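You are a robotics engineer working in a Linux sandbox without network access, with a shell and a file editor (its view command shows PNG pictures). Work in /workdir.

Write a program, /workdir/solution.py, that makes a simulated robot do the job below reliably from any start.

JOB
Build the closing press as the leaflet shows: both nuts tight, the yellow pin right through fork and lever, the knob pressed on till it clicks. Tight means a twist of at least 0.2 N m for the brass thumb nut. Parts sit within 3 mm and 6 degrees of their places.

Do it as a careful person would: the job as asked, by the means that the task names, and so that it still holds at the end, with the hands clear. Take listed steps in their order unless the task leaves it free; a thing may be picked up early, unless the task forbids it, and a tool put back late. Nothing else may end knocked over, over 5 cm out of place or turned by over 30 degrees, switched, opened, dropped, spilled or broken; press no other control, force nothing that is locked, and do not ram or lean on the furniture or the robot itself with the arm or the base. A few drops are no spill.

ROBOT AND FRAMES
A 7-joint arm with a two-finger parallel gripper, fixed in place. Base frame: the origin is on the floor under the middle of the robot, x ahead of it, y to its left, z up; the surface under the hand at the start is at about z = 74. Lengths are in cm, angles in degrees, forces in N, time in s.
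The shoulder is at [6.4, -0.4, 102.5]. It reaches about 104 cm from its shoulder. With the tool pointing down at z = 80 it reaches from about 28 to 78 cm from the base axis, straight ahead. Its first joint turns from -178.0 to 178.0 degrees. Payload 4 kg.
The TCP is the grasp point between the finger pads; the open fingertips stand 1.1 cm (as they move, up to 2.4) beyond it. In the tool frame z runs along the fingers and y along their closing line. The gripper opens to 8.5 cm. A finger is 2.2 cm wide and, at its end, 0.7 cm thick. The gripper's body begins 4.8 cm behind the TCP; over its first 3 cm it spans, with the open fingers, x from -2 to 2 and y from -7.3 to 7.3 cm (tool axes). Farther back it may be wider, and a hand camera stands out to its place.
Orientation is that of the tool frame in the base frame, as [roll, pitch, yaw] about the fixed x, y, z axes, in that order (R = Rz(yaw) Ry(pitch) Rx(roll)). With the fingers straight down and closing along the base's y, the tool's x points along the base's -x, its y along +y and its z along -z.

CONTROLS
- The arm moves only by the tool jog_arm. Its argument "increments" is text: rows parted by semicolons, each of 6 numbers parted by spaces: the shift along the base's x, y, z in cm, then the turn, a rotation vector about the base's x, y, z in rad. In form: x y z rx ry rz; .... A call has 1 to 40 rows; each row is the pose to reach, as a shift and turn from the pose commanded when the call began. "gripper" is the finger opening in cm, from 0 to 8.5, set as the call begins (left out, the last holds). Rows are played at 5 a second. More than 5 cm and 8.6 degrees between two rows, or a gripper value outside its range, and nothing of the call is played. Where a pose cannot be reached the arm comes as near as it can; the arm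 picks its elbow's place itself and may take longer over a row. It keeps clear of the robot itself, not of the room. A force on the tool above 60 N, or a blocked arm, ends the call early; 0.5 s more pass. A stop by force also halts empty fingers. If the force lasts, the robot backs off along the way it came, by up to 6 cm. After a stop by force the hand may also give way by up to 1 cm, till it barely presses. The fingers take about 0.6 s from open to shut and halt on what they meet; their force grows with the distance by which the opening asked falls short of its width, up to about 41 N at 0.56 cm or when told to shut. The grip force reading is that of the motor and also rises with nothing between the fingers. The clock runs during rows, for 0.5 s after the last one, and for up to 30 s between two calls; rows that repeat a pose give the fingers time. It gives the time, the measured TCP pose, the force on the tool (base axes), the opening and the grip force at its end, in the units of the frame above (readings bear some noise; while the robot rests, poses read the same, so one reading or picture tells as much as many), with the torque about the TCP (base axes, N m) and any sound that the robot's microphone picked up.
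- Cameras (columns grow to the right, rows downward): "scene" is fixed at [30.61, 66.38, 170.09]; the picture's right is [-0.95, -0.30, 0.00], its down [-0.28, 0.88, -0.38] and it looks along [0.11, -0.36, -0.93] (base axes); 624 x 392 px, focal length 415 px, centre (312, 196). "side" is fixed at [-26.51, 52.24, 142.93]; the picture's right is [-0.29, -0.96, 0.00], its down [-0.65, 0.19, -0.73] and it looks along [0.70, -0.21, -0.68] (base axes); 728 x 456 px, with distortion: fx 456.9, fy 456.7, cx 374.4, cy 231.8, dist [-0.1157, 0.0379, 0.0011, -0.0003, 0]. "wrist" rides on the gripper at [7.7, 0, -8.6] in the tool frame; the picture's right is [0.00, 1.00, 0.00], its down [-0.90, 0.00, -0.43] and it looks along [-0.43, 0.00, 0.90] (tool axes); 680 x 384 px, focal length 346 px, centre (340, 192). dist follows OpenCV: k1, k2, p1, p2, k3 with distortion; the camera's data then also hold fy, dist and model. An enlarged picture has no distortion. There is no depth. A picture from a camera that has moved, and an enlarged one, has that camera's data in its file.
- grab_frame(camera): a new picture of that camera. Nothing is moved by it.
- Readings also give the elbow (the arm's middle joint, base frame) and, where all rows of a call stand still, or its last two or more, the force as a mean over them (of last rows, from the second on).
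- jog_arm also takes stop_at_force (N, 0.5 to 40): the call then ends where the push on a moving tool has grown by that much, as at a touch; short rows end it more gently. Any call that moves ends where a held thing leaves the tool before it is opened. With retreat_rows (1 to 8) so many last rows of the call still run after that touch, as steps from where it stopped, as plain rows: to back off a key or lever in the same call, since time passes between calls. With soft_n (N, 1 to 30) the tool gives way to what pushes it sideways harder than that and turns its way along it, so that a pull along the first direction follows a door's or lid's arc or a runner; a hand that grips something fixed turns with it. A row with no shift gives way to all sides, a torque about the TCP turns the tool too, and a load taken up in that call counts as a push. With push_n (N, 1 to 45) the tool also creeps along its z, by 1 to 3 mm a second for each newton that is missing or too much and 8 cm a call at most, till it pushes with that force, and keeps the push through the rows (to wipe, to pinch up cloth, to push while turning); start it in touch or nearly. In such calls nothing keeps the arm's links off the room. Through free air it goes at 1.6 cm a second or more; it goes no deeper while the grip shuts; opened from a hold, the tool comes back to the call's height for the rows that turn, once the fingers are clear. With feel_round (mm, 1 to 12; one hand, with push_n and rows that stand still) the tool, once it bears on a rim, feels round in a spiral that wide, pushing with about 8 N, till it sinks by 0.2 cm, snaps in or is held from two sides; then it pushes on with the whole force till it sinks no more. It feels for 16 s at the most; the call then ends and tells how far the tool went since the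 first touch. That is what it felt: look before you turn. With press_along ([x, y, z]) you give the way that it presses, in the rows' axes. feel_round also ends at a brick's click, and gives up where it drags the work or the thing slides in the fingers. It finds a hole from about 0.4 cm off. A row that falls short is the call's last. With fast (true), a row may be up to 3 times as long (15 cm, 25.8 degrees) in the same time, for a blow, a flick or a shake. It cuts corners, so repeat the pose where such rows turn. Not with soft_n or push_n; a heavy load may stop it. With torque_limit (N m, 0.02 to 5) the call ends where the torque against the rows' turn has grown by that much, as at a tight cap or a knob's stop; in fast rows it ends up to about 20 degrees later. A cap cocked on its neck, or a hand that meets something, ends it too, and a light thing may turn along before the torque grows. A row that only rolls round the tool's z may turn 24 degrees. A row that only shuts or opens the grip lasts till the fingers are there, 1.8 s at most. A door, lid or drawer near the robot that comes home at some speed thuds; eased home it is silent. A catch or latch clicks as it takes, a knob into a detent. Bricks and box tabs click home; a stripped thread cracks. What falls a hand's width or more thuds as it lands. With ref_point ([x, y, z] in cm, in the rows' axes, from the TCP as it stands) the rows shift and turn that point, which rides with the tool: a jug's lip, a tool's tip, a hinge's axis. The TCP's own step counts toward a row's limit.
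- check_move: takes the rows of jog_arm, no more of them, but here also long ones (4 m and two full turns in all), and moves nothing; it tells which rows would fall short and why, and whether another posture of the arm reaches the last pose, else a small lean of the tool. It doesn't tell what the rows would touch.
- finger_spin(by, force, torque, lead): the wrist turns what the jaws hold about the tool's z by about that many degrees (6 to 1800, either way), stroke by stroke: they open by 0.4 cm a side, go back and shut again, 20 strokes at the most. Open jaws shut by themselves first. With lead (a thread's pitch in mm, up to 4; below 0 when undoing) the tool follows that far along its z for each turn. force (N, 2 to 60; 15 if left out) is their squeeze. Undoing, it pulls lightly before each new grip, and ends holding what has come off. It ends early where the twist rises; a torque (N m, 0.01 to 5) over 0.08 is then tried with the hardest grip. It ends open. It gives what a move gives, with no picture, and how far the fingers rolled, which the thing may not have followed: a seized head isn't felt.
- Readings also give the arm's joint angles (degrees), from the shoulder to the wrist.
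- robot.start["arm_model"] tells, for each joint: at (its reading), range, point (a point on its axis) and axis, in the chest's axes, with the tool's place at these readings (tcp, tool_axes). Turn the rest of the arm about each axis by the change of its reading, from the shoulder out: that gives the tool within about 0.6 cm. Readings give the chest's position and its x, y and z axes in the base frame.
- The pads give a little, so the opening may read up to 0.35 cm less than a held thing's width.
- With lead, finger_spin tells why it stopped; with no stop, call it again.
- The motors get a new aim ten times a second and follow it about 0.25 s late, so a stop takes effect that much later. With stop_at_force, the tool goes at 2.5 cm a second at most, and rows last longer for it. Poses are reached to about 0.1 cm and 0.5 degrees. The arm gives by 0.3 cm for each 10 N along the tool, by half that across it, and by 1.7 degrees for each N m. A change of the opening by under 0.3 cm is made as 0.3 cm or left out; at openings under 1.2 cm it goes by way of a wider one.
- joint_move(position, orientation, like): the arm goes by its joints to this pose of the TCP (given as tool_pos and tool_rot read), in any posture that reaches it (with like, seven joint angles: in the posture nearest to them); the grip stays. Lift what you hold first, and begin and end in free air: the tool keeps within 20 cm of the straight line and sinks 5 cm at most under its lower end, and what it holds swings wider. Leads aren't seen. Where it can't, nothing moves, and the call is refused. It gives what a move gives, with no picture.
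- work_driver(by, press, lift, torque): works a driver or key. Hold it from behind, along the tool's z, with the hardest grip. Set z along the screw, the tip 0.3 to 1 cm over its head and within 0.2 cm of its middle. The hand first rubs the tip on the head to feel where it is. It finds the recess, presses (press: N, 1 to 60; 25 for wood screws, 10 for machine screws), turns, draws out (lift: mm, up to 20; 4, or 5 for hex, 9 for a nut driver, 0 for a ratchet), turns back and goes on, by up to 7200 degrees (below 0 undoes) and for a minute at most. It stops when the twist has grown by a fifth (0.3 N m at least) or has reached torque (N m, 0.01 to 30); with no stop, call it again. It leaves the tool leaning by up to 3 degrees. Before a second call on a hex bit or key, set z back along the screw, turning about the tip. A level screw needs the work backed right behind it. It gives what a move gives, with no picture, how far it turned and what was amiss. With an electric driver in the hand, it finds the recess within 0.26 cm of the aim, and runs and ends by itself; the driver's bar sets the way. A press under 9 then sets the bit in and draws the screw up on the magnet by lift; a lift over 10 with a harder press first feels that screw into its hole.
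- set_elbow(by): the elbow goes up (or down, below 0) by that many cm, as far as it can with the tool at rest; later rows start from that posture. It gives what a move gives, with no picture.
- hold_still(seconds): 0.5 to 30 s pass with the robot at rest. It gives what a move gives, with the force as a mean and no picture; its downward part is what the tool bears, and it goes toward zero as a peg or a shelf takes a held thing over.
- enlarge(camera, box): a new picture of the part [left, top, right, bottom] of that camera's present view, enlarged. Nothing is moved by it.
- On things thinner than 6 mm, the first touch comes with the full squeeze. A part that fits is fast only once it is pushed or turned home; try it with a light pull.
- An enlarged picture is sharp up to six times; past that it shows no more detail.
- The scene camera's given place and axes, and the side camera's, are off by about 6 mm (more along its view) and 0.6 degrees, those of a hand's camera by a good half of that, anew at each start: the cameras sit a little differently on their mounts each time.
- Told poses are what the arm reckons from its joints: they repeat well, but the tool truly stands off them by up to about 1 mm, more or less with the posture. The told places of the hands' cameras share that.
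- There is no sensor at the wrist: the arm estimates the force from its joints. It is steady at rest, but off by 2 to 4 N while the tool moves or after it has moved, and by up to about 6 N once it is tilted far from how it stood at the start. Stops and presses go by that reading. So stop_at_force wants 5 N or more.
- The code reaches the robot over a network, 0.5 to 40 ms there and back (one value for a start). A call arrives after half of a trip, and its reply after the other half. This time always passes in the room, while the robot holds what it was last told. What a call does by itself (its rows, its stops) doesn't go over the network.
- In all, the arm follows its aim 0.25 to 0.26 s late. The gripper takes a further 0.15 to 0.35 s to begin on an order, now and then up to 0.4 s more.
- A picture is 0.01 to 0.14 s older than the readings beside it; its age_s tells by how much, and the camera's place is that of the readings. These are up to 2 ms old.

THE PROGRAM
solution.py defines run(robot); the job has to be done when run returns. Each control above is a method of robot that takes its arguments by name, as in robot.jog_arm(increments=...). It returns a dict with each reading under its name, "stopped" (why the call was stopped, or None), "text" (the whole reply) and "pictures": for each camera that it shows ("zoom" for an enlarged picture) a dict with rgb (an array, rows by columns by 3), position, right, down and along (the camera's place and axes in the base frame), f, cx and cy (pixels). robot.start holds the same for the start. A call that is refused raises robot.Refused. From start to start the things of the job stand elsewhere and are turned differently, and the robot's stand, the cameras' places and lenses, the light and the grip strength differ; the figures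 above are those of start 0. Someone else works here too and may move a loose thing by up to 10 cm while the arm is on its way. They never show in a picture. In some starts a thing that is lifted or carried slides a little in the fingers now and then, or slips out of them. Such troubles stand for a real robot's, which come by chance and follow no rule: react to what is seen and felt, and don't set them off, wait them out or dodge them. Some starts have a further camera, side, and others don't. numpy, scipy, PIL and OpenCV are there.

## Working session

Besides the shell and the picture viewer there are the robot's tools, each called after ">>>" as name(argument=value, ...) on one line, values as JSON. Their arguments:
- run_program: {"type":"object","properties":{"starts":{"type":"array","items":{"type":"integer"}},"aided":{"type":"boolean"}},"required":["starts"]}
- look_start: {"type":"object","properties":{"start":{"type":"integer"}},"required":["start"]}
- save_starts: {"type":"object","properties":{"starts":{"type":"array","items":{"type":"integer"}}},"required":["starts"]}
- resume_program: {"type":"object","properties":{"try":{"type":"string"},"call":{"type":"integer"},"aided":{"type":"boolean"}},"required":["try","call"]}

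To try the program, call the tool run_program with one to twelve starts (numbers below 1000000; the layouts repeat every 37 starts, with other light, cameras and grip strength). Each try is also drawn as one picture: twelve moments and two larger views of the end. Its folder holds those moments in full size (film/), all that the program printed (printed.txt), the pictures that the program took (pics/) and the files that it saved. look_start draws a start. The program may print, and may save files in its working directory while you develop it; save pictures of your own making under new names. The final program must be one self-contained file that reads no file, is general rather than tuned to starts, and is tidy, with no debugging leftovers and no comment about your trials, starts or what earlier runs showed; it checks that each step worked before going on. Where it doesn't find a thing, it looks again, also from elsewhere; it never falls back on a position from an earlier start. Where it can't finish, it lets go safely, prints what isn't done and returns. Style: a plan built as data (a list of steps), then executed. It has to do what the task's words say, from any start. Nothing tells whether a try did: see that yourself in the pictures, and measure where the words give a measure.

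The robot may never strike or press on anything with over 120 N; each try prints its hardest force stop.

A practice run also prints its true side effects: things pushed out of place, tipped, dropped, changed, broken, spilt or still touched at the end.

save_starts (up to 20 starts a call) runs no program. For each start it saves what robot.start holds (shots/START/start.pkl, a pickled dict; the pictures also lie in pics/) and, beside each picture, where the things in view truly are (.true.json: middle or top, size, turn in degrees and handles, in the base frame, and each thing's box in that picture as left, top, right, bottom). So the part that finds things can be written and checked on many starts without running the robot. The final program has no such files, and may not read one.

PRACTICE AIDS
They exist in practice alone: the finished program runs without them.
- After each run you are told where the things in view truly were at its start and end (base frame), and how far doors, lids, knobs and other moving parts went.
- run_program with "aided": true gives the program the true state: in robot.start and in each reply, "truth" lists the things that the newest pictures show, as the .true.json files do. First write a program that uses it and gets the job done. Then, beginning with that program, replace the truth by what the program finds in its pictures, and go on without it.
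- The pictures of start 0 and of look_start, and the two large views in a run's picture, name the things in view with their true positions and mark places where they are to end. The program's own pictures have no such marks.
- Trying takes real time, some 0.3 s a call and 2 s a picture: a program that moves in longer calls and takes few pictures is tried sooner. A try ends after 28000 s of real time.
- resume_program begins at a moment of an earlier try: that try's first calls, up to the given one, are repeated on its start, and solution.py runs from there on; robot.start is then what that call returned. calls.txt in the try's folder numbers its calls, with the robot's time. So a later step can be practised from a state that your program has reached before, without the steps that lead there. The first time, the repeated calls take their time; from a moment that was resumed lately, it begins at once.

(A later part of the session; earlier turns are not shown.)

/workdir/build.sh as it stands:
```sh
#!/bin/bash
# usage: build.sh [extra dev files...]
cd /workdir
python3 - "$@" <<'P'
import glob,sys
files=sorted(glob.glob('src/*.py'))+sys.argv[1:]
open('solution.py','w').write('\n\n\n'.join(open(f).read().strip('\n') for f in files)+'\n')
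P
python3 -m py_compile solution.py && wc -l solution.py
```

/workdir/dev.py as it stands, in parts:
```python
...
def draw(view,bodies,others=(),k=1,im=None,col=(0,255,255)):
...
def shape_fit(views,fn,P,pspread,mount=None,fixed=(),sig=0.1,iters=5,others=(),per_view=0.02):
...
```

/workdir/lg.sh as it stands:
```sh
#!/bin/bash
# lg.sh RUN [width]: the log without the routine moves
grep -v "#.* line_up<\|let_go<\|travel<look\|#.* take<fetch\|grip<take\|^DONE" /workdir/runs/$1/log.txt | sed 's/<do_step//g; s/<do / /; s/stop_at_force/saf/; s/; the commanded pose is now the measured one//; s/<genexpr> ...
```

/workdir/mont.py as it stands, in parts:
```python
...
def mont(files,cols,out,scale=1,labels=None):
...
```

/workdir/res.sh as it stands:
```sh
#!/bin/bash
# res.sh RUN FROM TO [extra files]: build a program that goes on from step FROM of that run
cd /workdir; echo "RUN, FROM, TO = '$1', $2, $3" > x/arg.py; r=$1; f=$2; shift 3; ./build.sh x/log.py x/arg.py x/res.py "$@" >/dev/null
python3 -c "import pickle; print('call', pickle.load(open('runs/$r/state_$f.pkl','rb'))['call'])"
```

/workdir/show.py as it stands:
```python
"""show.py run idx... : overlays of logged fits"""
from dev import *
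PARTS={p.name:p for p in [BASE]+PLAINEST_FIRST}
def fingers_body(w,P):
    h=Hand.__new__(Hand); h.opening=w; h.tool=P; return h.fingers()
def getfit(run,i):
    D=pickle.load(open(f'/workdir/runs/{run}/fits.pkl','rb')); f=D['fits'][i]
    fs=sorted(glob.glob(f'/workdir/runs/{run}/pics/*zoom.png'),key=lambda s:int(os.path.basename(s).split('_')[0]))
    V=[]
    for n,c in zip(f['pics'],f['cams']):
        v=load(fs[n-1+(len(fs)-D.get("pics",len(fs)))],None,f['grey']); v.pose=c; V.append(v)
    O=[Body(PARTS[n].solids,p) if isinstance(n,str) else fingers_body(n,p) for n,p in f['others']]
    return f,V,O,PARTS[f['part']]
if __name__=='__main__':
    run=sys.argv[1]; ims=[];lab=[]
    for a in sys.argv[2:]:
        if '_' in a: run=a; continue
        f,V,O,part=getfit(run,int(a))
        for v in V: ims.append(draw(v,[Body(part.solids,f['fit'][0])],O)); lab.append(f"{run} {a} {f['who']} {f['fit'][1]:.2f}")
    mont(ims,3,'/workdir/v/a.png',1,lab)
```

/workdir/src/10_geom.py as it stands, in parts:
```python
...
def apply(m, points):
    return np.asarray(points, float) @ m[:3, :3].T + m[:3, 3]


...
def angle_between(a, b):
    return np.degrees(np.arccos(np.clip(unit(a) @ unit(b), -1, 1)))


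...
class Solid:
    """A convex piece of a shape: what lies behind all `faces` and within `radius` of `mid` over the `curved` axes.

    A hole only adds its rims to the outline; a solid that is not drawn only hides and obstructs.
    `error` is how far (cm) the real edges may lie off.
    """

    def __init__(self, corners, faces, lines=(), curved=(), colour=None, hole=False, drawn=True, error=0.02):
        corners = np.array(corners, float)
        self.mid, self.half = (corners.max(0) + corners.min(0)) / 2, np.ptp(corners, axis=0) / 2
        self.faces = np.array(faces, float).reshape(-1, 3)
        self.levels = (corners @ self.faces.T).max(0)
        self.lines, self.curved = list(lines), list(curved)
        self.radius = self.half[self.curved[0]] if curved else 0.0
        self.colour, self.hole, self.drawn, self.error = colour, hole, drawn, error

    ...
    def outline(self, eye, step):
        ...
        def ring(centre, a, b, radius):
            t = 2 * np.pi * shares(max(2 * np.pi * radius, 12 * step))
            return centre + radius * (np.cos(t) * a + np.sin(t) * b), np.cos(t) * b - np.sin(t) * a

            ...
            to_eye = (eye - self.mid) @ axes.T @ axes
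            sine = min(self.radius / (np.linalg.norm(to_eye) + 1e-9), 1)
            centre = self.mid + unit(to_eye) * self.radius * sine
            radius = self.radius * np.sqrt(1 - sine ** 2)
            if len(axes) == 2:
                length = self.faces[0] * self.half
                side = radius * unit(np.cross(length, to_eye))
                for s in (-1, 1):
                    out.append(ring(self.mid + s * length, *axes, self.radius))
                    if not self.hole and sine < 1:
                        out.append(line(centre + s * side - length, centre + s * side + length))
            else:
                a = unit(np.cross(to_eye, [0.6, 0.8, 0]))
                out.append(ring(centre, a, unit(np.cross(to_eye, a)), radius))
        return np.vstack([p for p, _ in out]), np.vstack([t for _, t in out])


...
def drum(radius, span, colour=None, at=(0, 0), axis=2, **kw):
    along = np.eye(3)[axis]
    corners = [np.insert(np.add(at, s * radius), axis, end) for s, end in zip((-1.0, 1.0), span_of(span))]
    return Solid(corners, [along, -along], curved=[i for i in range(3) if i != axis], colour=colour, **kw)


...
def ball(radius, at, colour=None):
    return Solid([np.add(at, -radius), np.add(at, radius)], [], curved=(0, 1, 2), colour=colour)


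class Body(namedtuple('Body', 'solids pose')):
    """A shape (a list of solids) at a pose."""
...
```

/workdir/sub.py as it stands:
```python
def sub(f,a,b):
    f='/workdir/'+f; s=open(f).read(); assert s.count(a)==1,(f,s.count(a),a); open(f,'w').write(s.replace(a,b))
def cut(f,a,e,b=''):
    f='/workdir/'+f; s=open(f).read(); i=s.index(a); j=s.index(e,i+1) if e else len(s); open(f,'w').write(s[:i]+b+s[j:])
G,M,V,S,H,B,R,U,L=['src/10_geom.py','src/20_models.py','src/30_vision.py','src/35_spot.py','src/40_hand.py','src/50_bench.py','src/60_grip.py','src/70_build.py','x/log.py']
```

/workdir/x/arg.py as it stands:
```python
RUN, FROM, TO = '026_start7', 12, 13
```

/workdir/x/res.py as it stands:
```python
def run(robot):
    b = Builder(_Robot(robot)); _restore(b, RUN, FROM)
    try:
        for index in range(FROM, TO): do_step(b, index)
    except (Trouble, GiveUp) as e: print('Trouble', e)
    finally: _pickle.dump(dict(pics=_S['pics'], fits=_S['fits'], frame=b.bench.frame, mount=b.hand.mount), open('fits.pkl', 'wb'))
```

```bash
cd /workdir && ./lg.sh $(ls runs | tail -1) 230 | head -70
```

```text
STEP 12 pin through fork and lever call 398
 fit0 measure pin score 0.79 n218 d[ 0.07 0.14 -0.03] r[0. 0. 1.6] truth-fit [ 0.04 -0.15 -0.08] tilt 13 yaw 174.0
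 fit1 measure pin score 0.78 n217 d[ 0.05 0.02 -0.23] r[-1. -0.5 -3.2] truth-fit [ 0.06 -0.03 0.13] tilt 13 yaw 174.0
 fit2 measure pin score 0.77 n218 d[ 0.03 -0.08 -0.08] r[-0. 0. -1.4] truth-fit [ 0.04 -0.03 -0.03] tilt 13 yaw 174.0
 fit3 measure pin score 0.78 n218 d[ 0. -0.08 -0.24] r[-0.6 -0.5 -1.8] truth-fit [ 0.06 -0.03 0.13] tilt 13 yaw 174.0
 fit4 measure pin score 0.59 n252 d[-0. 0.33 -0.03] r[ 0. -0. 4.5] truth-fit [-0.13 -0.24 -0.91] tilt 13 yaw 174.0
 fit5 measure pin score 0.66 n241 d[ 0.01 0.15 -0.43] r[ 2.5 7.6 -1.9] truth-fit [-0.14 -0.06 -0.51] tilt 13 yaw 174.0
 fit6 measure pin score 0.51 n232 d[-0.07 0.12 0.01] r[0. 0. 0.] truth-fit [ 1.32 -0.23 -1.41] tilt 13 yaw 174.0
 fit7 measure pin score 0.60 n225 d[ 0.2 0.21 -0.12] r[-5. 8.9 -0. ] truth-fit [ 1.05 -0.32 -1.28] tilt 13 yaw 174.0
 no grip
 grip cost 52 pick [-32. -0. 0.] place [-3. -0. -0.] r 69.101 10743 cpu 1.223
 fit8 take pin score 0.73 n311 d[ 0.05 -0.06 0. ] r[-0. 0. -2.8] truth-fit [-0.02 -0.08 -0.08] tilt 13 yaw 174.0
 #433 t1095 take<lay_out<fetch p[66.31, 33.68, 79.79] F[0.2, -1.1, -0.4] w1.83 q3=6 q7=-32 
 #434 t1097 take<lay_out<fetch {'saf': 7} p[66.36, 33.71, 76.68] F[0.2, -1.3, 1.2] w1.83 q3=6 q7=-32 
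 #436 t1100 take<lay_out<fetch p[66.3, 33.73, 78.17] F[-0.5, -0.5, -1.8] w0.75 q3=6 q7=-32 
 fit9 check_hold pin score 0.74 n74 d[-0.03 0.02 0. ] r[-0.1 -0. -0.2] inhand err [0.03 0.06 0.1 ] at [-0.6 0.08 2.07] tilt 14
 fit10 check_hold pin score 0.72 n84 d[ 0.11 0.01 -0.17] r[-1.1 0.7 -0.4] inhand err [-0.12 0.05 0.26] at [-0.6 0.08 2.07] tilt 14
 fit11 check_hold pin score 0.81 n75 d[ 0. -0. 0.] r[ 0. 0. -0.] inhand err [-0.08 0.06 0.07] at [-0.7 0.07 2.05] tilt 15
 fit12 check_hold pin score 0.75 n81 d[ 0.13 -0. -0.14] r[ 0.5 0.5 -0.1] inhand err [-0.21 0.06 0.22] at [-0.7 0.07 2.05] tilt 15
 #440 t1106 set_down<lay_out<fetch p[17.27, 51.4, 77.91] F[-0.5, -1.9, 0.7] w0.75 q3=-10 q7=-11 
 #441 t1108 set_down<lay_out<fetch {'saf': 7} p[17.24, 51.39, 76.66] F[0.0, 0.4, 1.0] w0.75 q3=-10 q7=-11 
 fit13 measure pin score 0.78 n226 d[-0.1 -0.11 -0.06] r[-0. -0. 1.5] truth-fit [ 0.12 -0.01 -0.05] tilt 13 yaw -105.0
 fit14 measure pin score 0.79 n225 d[-0.1 -0.11 -0.14] r[ 3.4 -0.5 1.1] truth-fit [ 0.12 -0.01 0.03] tilt 13 yaw -105.0
 fit15 measure pin score 0.78 n227 d[ 0.05 -0.01 -0.06] r[ 0. -0. -2.2] truth-fit [ 0.12 -0.01 -0.05] tilt 13 yaw -105.0
 fit16 measure pin score 0.79 n227 d[ 0.06 -0.01 -0.14] r[ 3. -1. -2.8] truth-fit [ 0.12 -0.01 0.03] tilt 13 yaw -105.0
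 fit17 measure pin score 0.55 n253 d[-0.01 -0.05 0.02] r[0. 0. 5.2] truth-fit [ 0.18 -0.16 -0.95] tilt 13 yaw -105.0
 fit18 measure pin score 0.64 n246 d[ 0.1 -0.09 -0.6 ] r[-12.5 2.8 0.9] truth-fit [ 0.07 -0.12 -0.34] tilt 13 yaw -105.0
 fit19 measure pin score 0.50 n270 d[-0.01 -0.04 -0.02] r[0. 0. 0.] truth-fit [ 0.49 1.3 -1.38] tilt 13 yaw -105.0
 fit20 measure pin score 0.57 n195 d[ 0.1 0.15 -0.5 ] r[-3.6 5.2 -0. ] truth-fit [ 0.38 1.12 -0.9 ] tilt 13 yaw -105.0
 grip cost 69 pick [179. 0. 5.] place [-92. 2. -0.] r 49.888 7114 cpu 1.99
 fit21 take pin score 0.72 n288 d[ 0.07 -0.05 0. ] r[ 0. 0. -1.4] truth-fit [ 0.05 0.04 -0.05] tilt 13 yaw -105.0
 fit22 check_hold pin score 0.74 n257 d[-0.07 -0. -0.01] r[ 0. -0.1 0.1] inhand err [-0.04 -0.03 -0.01] at [-2.27 -0.04 1.87] tilt 12
 fit23 check_hold pin score 0.76 n270 d[-0.08 -0. 0.02] r[-0. -1.4 0.1] inhand err [-0.02 -0.03 0.03] at [-2.27 -0.04 1.87] tilt 12
 fit24 check_hold pin score 0.69 n265 d[ 0. -0.02 0. ] r[0. 0. 0.2] inhand err [0.08 0.05 0.02] at [-2.14 0.02 1.89] tilt 10
 fit25 check_hold pin score 0.79 n271 d[-0.18 -0.02 0.23] r[ 1. -2.8 0.4] inhand err [ 0.28 0.06 -0.1 ] at [-2.14 0.02 1.89] tilt 10
 fit26 sight_host bridge score 0.93 n112 d[ 0.01 -0.01 -0.02] r[ 0. 0. -0.2] truth-fit [ 0.01 -0. -0.08] tilt 0 yaw -45.0
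 #464 t1157 advance<work_in<insert {'saf': 7} p[51.28, 47.75, 89.36] F[2.4, -3.6, -3.4] w1.35 q3=40 q7=-78 
left -0.031
 fit27 inspect bridge score 0.93 n337 d[-0.08 -0.01 -0.05] r[ 0. 0. -0.3] truth-fit [ 0.09 0.01 -0.06] tilt 0 yaw -45.0
 fit28 inspect bridge score 0.85 n376 d[ 0.01 -0.07 -0.08] r[ 0. 0. -0.2] truth-fit [ 0.01 0.06 -0.02] tilt 0 yaw -45.0
 fit29 inspect pin score 0.99 n90 d[-0.04 -0.02 0.2 ] r[ 1.3 -3.8 -0. ] truth-fit [-0.03 -0.08 -0.07] tilt 12 yaw -45.0
 fit30 sight_host bridge score 0.91 n158 d[-0.08 0.02 -0.01] r[ 0. 0. -0.3] truth-fit [ 0.09 -0.03 -0.1 ] tilt 0 yaw -45.0
 #475 t1176 come_to<push_home p[53.9, 44.98, 89.02] F[0.1, -1.1, 0.6] w0.0 q3=-22 q7=83 
 #476 t1181 advance<push_home {'saf': 20} p[51.63, 47.29, 89.05] F[4.8, -4.3, 1.2] w0.0 q3=-22 q7=80 
pushed 0.007
 #477 t1182 advance<push_home {'saf': 24} p[52.04, 46.89, 89.04] F[-0.3, -0.2, 0.7] w0.0 q3=-22 q7=81 
 fit31 inspect bridge score 0.87 n363 d[-0.12 0.03 -0.11] r[ 0. 0. -0.3] truth-fit [ 0.13 -0.04 0.01] tilt 0 yaw -45.0
 fit32 inspect bridge score 0.89 n354 d[-0.02 -0.08 -0.06] r[ 0. 0. -0.3] truth-fit [ 0.04 0.07 -0.04] tilt 0 yaw -45.0
 fit33 inspect pin score 0.89 n60 d[-0.03 -0.02 -0.02] r[ 0.4 -0.4 -0. ] truth-fit [ 0.03 -0.03 -0.17] tilt 11 yaw -45.0
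verdict (array([ 0. , 0.02, -0.03]), np.float64(0.571210158111362))
```

```bash
cd /workdir && python3 show.py 027_start7 8 21 22 24 25 26 29 33; grep "#47[5-7]" runs/027_start7/log.txt | cut -c1-400
```

```text
  #475 t1176  come_to<push_home<do  p[53.9, 44.98, 89.02] F[0.1, -1.1, 0.6] w0.0 q3=-22 q7=83  
  #476 t1181  advance<push_home<do {'stop_at_force': 20} p[51.63, 47.29, 89.05] F[4.8, -4.3, 1.2] w0.0 q3=-22 q7=80  
  #477 t1182  advance<push_home<do {'stop_at_force': 24} p[52.04, 46.89, 89.04] F[-0.3, -0.2, 0.7] w0.0 q3=-22 q7=81  
```

View /workdir/v/a.png

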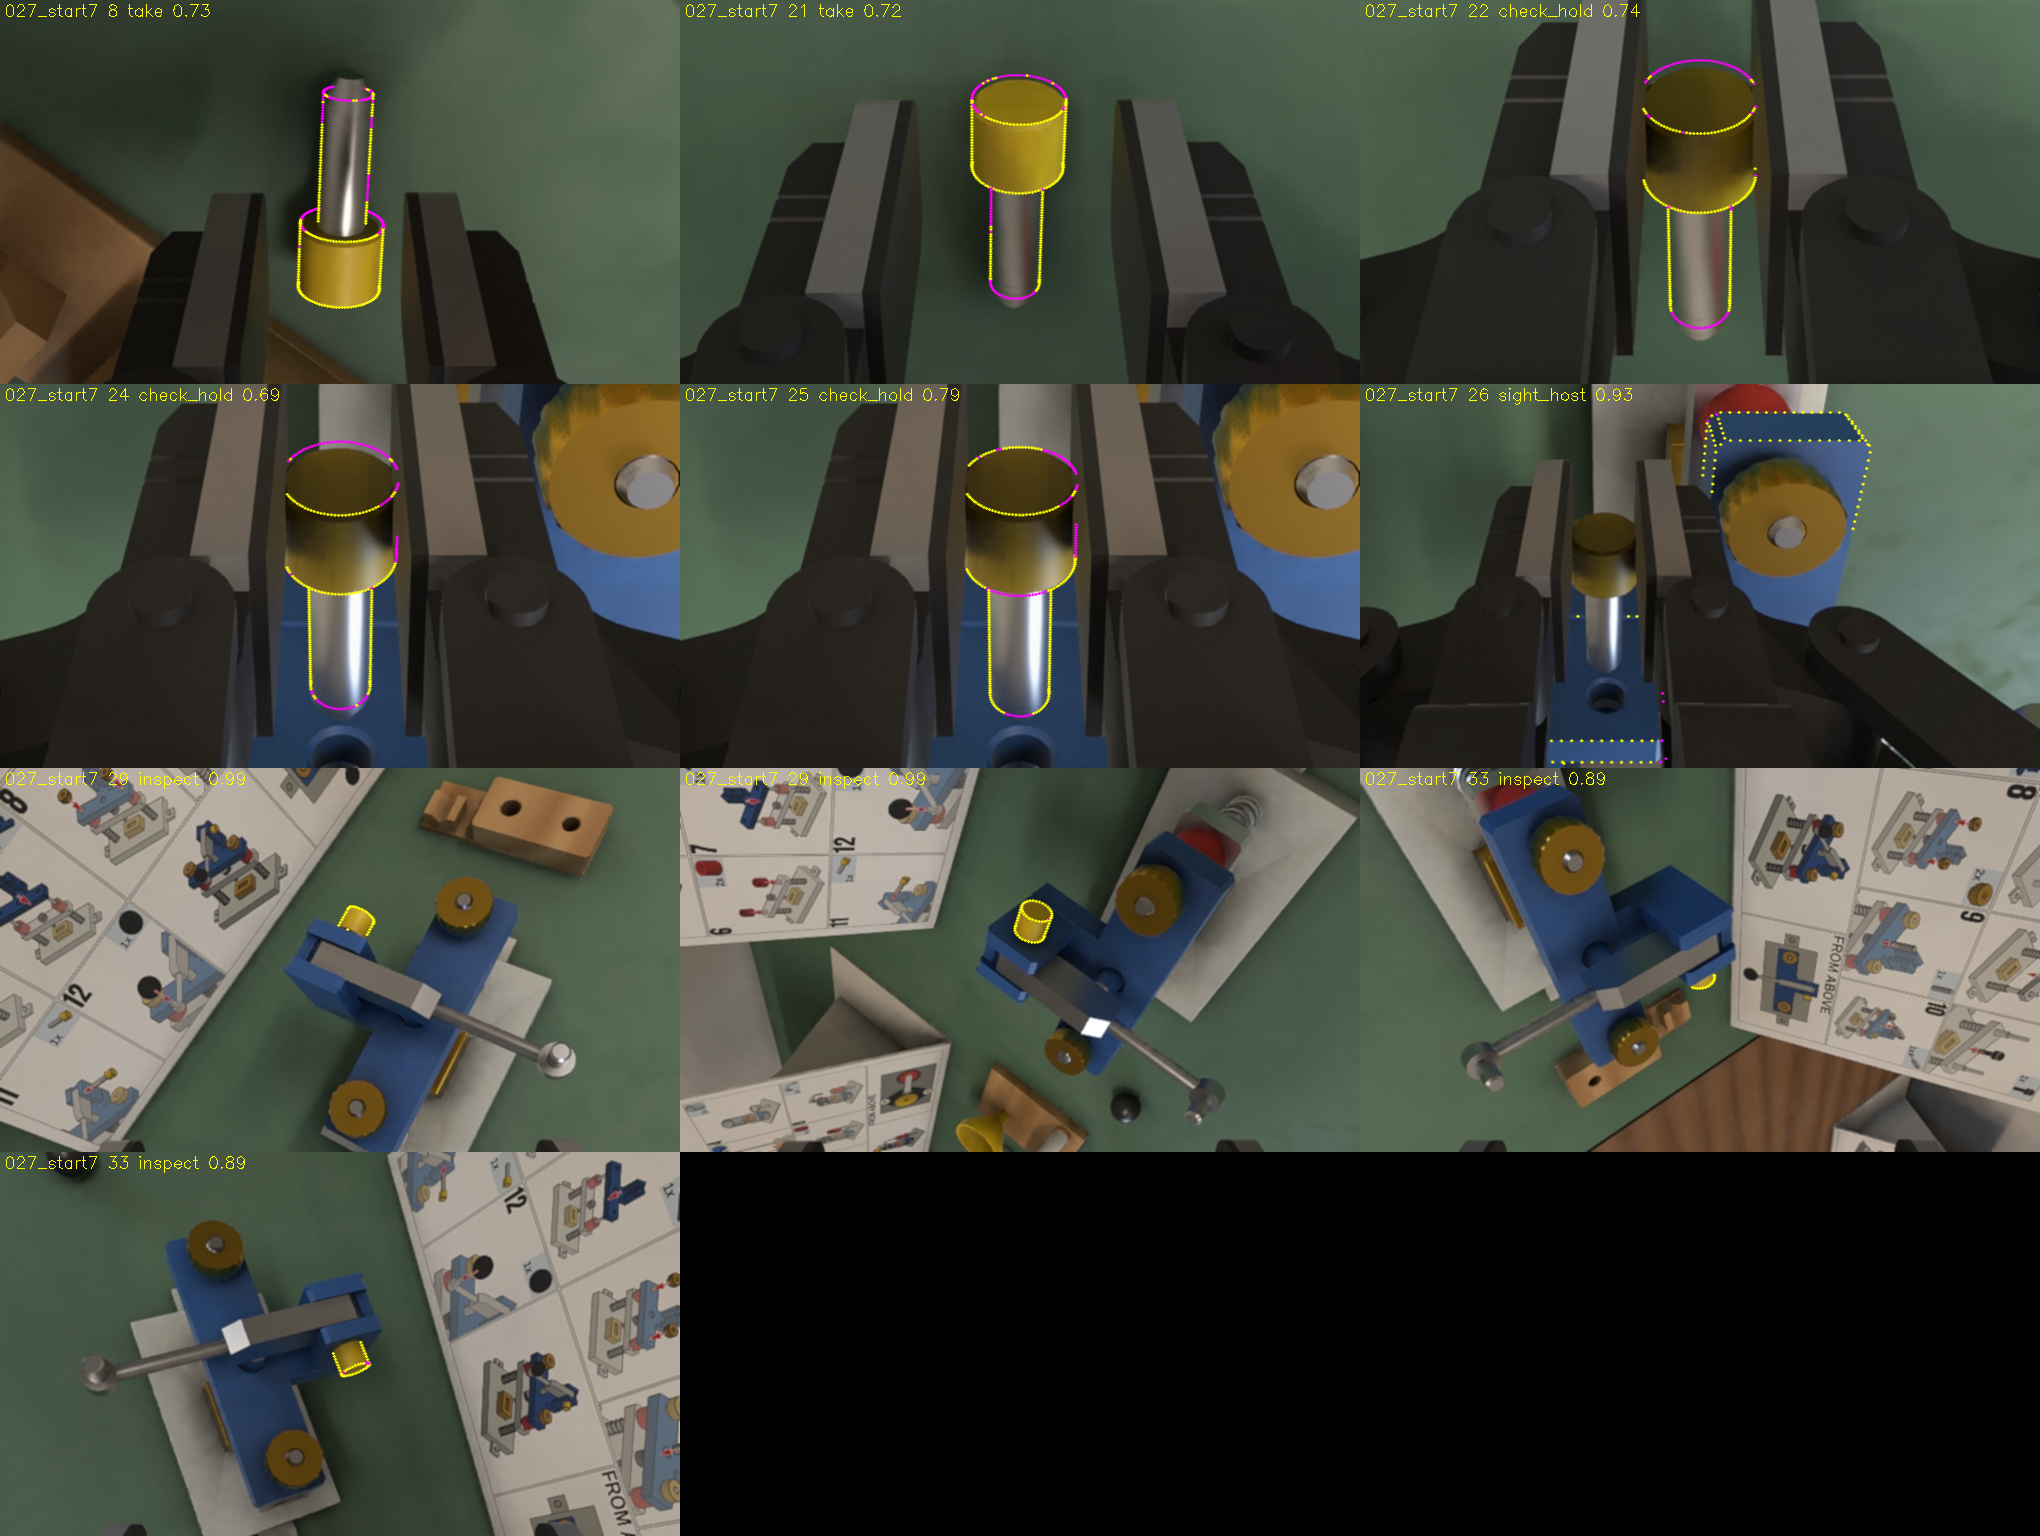

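```bash
cd /workdir && ./res.sh 027_start7 13 14; python3 - <<'P'
from show import *
ims=[]
for i,box in ((8,(250,50,450,330)),(21,(240,50,440,330)),(22,(240,60,440,350)),(26,(170,220,370,384))):
    f,V,O,part=getfit('027_start7',i); im=V[0].rgb[box[1]:box[3],box[0]:box[2],::-1]
    im=cv2.resize(np.clip(255*(im/255.)**0.6,0,255).astype(np.uint8),None,fx=2.5,fy=2.5,interpolation=cv2.INTER_CUBIC)
    ims.append(cv2.copyMakeBorder(im,0,730-len(im),0,0,0))
cv2.imwrite('v/a.png',np.hstack(ims))
P
```

```text
call 482
```

View /workdir/v/a.png

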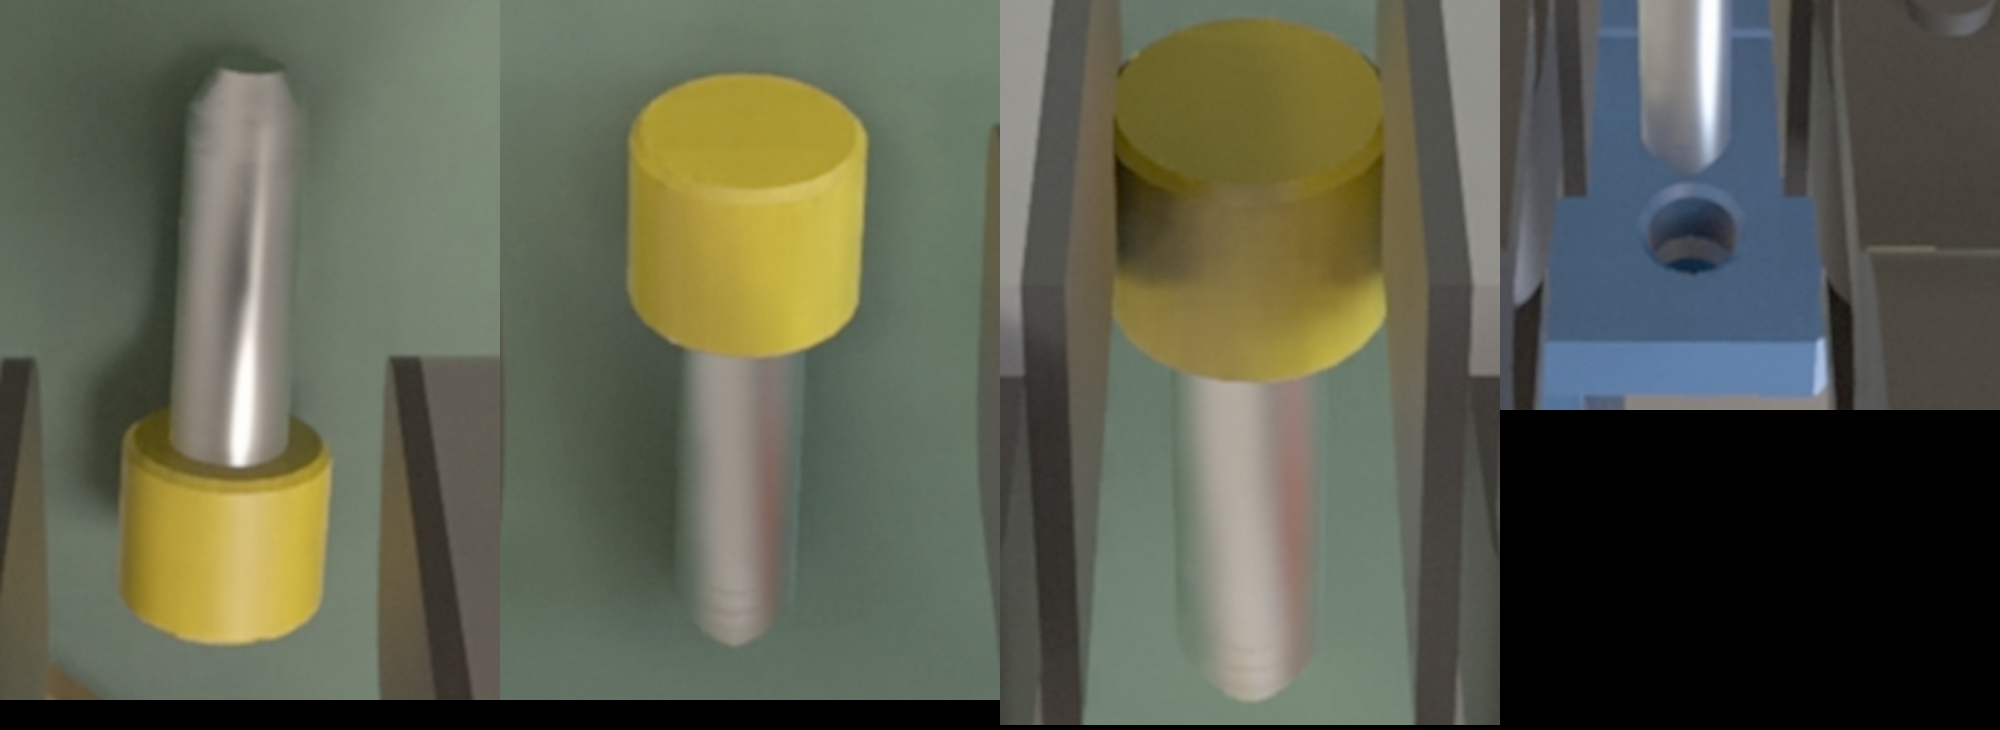

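```bash
cd /workdir && python3 - <<'P'
from sub import *
sub(G,"    A hole only adds its rims to the outline; a solid that is not drawn only hides and obstructs.\n","    A hole only adds its rims to the outline; a solid that is not drawn only hides and obstructs;\n    one without rims runs smoothly into its neighbours.\n")
sub(G,"colour=None, hole=False, drawn=True, error=0.02):","colour=None, hole=False, drawn=True, rims=True, error=0.02):")
sub(G,"self.colour, self.hole, self.drawn, self.error = colour, hole, drawn, error","self.colour, self.hole, self.drawn, self.rims, self.error = colour, hole, drawn, rims, error")
sub(G,"                    out.append(ring(self.mid + s * length, *axes, self.radius))\n","                    if self.rims:\n                        out.append(ring(self.mid + s * length, *axes, self.radius))\n")
sub(G,"        return np.vstack([p for p, _ in out]), np.vstack([t for _, t in out])","        return np.hstack([np.zeros((2, 0, 3)), *out])")
P
python3 - <<'P'
from show import *
def pin(r=0.7,b=0.06,z1=2.6,z2=3.8,rs=0.4,zc=0.4,rt=0.23,z0=0.0):
    return [drum(r,(z1+b,z2-b)),drum(r-b,(z1,z2)),drum(rs,(zc,z1),rims=False),drum(rt,(z0,z0+0.01))]
ims=[]
for a,b in ((0,8),(13,21)):
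    f,V,O,part=getfit('027_start7',a); f2,V2,O2,_=getfit('027_start7',b)
    S_,P_=shape_fit(V2+V,pin,f2['fit'][0],(.1,.1,.1,2,2,0),fixed=('z1','zc'),per_view=0.05,sig=0.03)
    print(angle_between(P_[:3,2],Z),apply(P_,1.9*Z))
    ims.append(draw(V2[0],[Body(S_,P_)]))
f,V,O,part=getfit('027_start7',22)
S_,P_=shape_fit(V,pin,f['fit'][0],(.05,.05,.05,2,2,0),fixed=('z1','zc','r'),per_view=0.0,sig=0.03,others=O[:1]); print(angle_between(P_[:3,2],Z))
ims.append(draw(V[0],[Body(S_,P_)],O[:1]))
def rod(r=0.6,b=0.1,h=3.9,bz=0.1): return [drum(r,(0.1,h-bz)),drum(r-b,(h-bz,h))]
for i in (21,23,25):
    f,V,O,part=getfit('026_start7',i); V0=getfit('026_start7',20)[1] if i==21 else []
    S_,P_=shape_fit(V+V0,rod,f['fit'][0],(.05,.05,.01,1,1,0),fixed=('h',),per_view=0.03,sig=0.03,others=O[:1])
    ims.append(draw(V[0],[Body(S_,P_)],O[:1]))
mont([im[:,150:530] for im in ims],6,'v/a.png',1)
P
```

```text
{'r': 0.698, 'b': 0.064, 'z2': 3.81, 'rs': 0.393, 'rt': 0.201, 'z0': -0.029}  pose [67.543 33.569 74.45 ] [-116.645    6.052  131.187]
83.28705484538644 [65.666 33.763 74.673]
{'r': 0.71, 'b': 0.064, 'z2': 3.806, 'rs': 0.389, 'rt': 0.183, 'z0': -0.06}  pose [17.512 52.526 74.398] [ 74.2    56.829 -84.085]
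82.83827202474293 [17.021 50.706 74.635]
{'b': 0.062, 'z2': 3.792, 'rs': 0.4, 'rt': 0.175, 'z0': 0.016}  pose [17.55  52.616 76.029] [ 53.922 -70.236  60.856]
83.26888788242282
{'r': 0.598, 'b': 0.085, 'bz': 0.138}  pose [60.428 44.332 74.058] [  0.309  -0.035 -45.055]
{'r': 0.597, 'b': 0.088, 'bz': 0.114}  pose [60.442 44.343 75.615] [  0.38   -0.443 -89.994]
{'r': 0.595, 'b': 0.089, 'bz': 0.117}  pose [46.304 47.03  86.324] [   0.572   -0.494 -134.993]
```

View /workdir/v/a.png

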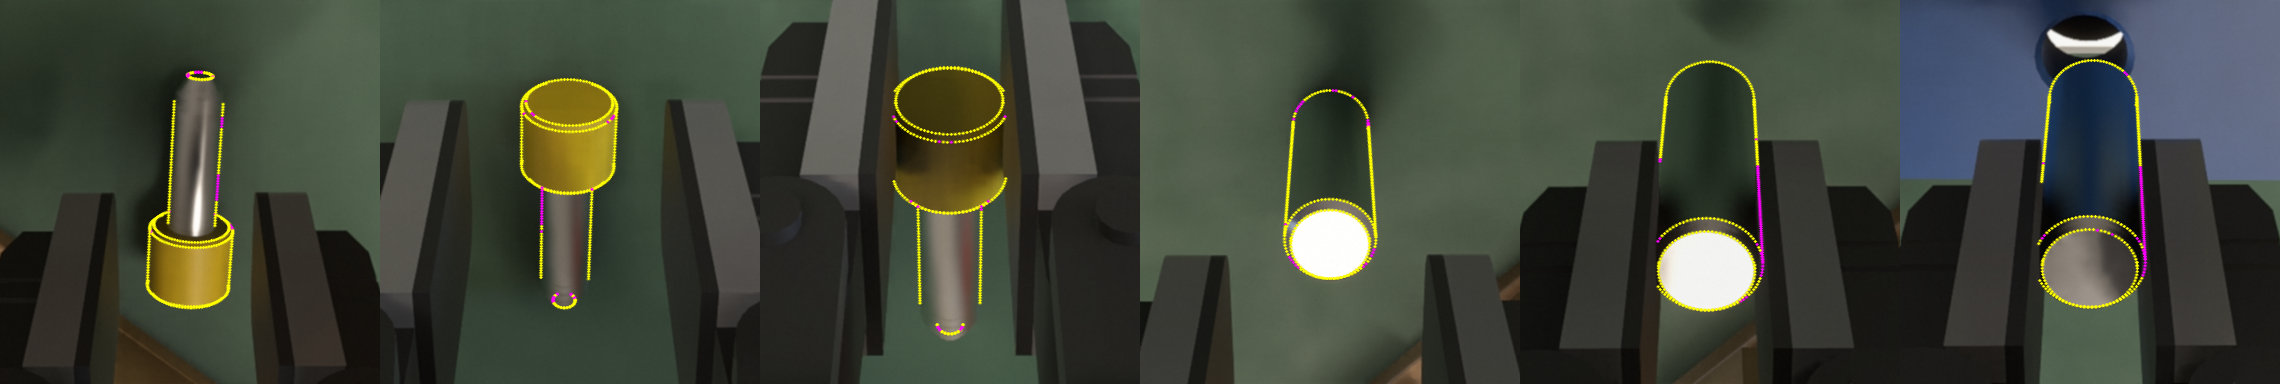

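>>> resume_program(try="027_start7", call=482, aided=true)

```text
start 7: the program ran to its end; ended at 1244 s after 34 calls; force stops 0; side effects: none; picture: runs/028_start7/film.png
truly, at the start (base frame, cm): brass die middle [40.7, 34.3, 75.1], turned -128.0 degrees; ram bar middle [23.6, 38.2, 74.7], turned 138.0 degrees; black punch middle [46.0, 61.9, 75.9], turned 89.0 degrees; blue bridge middle [53.2, 25.0, 76.5], turned -42.0 degrees; push rod middle [60.5, 44.3, 75.9], turned 8.0 degrees; steel lever middle [22.1, 48.9, 75.4], turned -132.0 degrees; yellow pivot pin middle [65.7, 33.7, 74.6], turned 174.0 degrees; return spring middle [32.4, 39.6, 76.2], turned 95.0 degrees; red spacer middle [30.3, 46.9, 75.0], turned -11.0 degrees; return spring middle [42.6, 65.9, 76.2], turned -6.0 degrees; red spacer middle [34.0, 32.9, 75.0], turned -131.0 degrees; black ball knob middle [28.3, 58.3, 75.3], turned -63.0 degrees; brass thumb nut middle [34.3, 61.9, 74.7], turned 163.0 degrees; brass thumb nut middle [38.5, 41.3, 74.7], turned -37.0 degrees
truly, at the end (base frame, cm): brass die middle [46.3, 47.1, 75.9], turned -45.0 degrees; ram bar middle [46.3, 47.0, 80.8], turned 135.0 degrees; blue bridge middle [47.5, 48.3, 86.1], turned -45.0 degrees; push rod middle [46.3, 47.1, 84.4], turned -38.0 degrees; steel lever middle [45.3, 46.2, 87.7], turned -45.0 degrees; yellow pivot pin middle [49.6, 49.3, 87.4], turned -45.0 degrees; return spring middle [50.2, 43.1, 77.8], turned 78.0 degrees; red spacer middle [42.4, 51.0, 82.5], turned -27.0 degrees; return spring middle [42.4, 50.9, 77.8], turned -10.0 degrees; red spacer middle [50.2, 43.1, 82.5], turned -132.0 degrees; black ball knob middle [41.4, 42.3, 88.9], turned -139.0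 degrees; brass thumb nut middle [42.4, 50.9, 85.7], turned 103.0 degrees; brass thumb nut middle [50.2, 43.2, 85.7], turned 86.0 degrees; pin rack middle [61.2, 36.4, 75.1], turned -45.0 degrees; leaflet middle [67.9, 62.2, 87.3], turned -52.0 degrees
```

```bash
cd /workdir && ./lg.sh $(ls runs | tail -1) 230 | head -70
```

```text
STEP 13 knob onto the lever call 482
 fit0 measure knob score 0.84 n138 d[ 0.07 0.06 -0.09] r[0. 0. 0.] truth-fit [ 0.05 -0.06 0.04] tilt 0 yaw -63.0
 fit1 measure knob score 1.00 n139 d[ 0.05 -0.01 -0.08] r[-1.8 2.7 0. ] truth-fit [0.06 0.01 0.03] tilt 0 yaw -63.0
 grip cost 17 pick [51. -0. -0.] place [-5. -0. -0.] r 62.388 11704 cpu 0.789
 fit2 take knob score 0.99 n196 d[ 0.04 -0.01 0. ] r[0. 0. 0.] truth-fit [0.02 0.02 0.03] tilt 0 yaw -63.0
 fit3 check_hold knob score 0.59 n211 d[ 0. -0. -0.] r[0. 0. 0.] inhand err [-0.03 0.07 -0.04] at [-0.02 0.06 1.49] tilt 1
 fit4 check_hold knob score 0.96 n213 d[ 0.08 -0. -0.15] r[0.1 0.1 0. ] inhand err [-0.11 0.07 0.11] at [-0.02 0.06 1.49] tilt 1
 fit5 check_hold knob score 0.23 n212 d[-0. 0. -0.] r[0. 0. 0.] inhand err [-0.09 0.04 0.07] at [-0.01 0.03 1.45] tilt 1
 fit6 check_hold knob score 0.96 n213 d[-0.04 -0. -0.05] r[-0. 0. -0.] inhand err [-0.05 0.04 0.12] at [-0.01 0.03 1.45] tilt 1
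 fit7 sight_host lever score 0.89 n265 d[-0.02 0.07 -0.03] r[ 0.2 -0. -0.3] truth-fit [-0.02 -0.08 -0.11] tilt 0 yaw -45.0
 #501 t1219 advance<work_in<insert {'saf': 7} p[41.31, 42.29, 90.85] F[-0.3, -0.8, 0.5] w2.73 q3=13 q7=1 
left 0.424
 fit8 inspect lever score 0.93 n196 d[-0.11 0.09 -0.09] r[ 0. 0. -0.1] truth-fit [ 0.06 -0.09 -0.06] tilt 1 yaw -45.0
 fit9 inspect lever score 0.95 n169 d[-0.03 -0.05 0.02] r[ 0. 0. -0.1] truth-fit [-0.02 0.05 -0.17] tilt 1 yaw -45.0
 fit10 inspect knob score 0.82 n119 d[0.03 0.03 0.14] r[-0. 0. 0.] truth-fit [ 0.01 0.1 -0.19] tilt 1 yaw -139.0
 fit11 sight_host lever score 0.68 n451 d[-0.05 0.06 0.03] r[ 0.3 -0. -0.7] truth-fit [ 0.04 -0.09 -0.16] tilt 1 yaw -45.0
 #510 t1231 come_to<press_on p[41.27, 42.37, 95.58] F[1.0, -1.4, 0.8] w0.0 q3=-12 q7=79 
 #511 t1237 advance<press_on {'saf': 30} p[41.24, 42.38, 92.46] F[-0.3, -1.7, 3.7] w0.0 q3=-13 q7=78 stopped in row 27: touch {'heard': 'snap'}
pressed -0.294
 #512 t1239 advance<press_on {'saf': 40} p[41.24, 42.31, 94.09] F[-0.6, -0.7, -1.1] w0.0 q3=-13 q7=78 
 fit12 inspect lever score 0.90 n199 d[-0.11 0.09 -0.1 ] r[ 0. 0. -0.2] truth-fit [ 0.06 -0.1 -0.05] tilt 1 yaw -45.0
 fit13 inspect lever score 0.96 n169 d[-0.04 -0.04 0.05] r[ 0. 0. -0.1] truth-fit [-0.02 0.05 -0.2 ] tilt 1 yaw -45.0
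 fit14 inspect knob score 0.81 n119 d[ 0. -0. -0.01] r[ 0. -0. -0.] truth-fit [ 0.01 0.06 -0.24] tilt 1 yaw -139.0
verdict (array([-0. , -0. , -0.01]), np.float64(0.0012695164313756713))
```

```bash
cd /workdir && python3 - <<'P'
from show import *
def knob(r=1.39,z=1.1): return [ball(r,(0,0,z))]
f,V,O,part=getfit('028_start7',2); V0=getfit('028_start7',0)[1]
S_,P_=shape_fit(V+V0,knob,f['fit'][0],(.05,.05,.0,0,0,0),per_view=0.03,sig=0.05)
P
python3 show.py 028_start7 2 4 7 10 11; ls runs/028_start7/film
```

```text
{'r': 1.364, 'z': 1.232}  pose [28.178 58.301 74.021] [ -2.715   1.831 -45.043]
00_1037s.png
01_1037s.png
02_1095s.png
03_1095s.png
04_1095s.png
05_1157s.png
06_1157s.png
07_1219s.png
08_1219s.png
09_1219s.png
10_1244s.png
11_1244s.png
```

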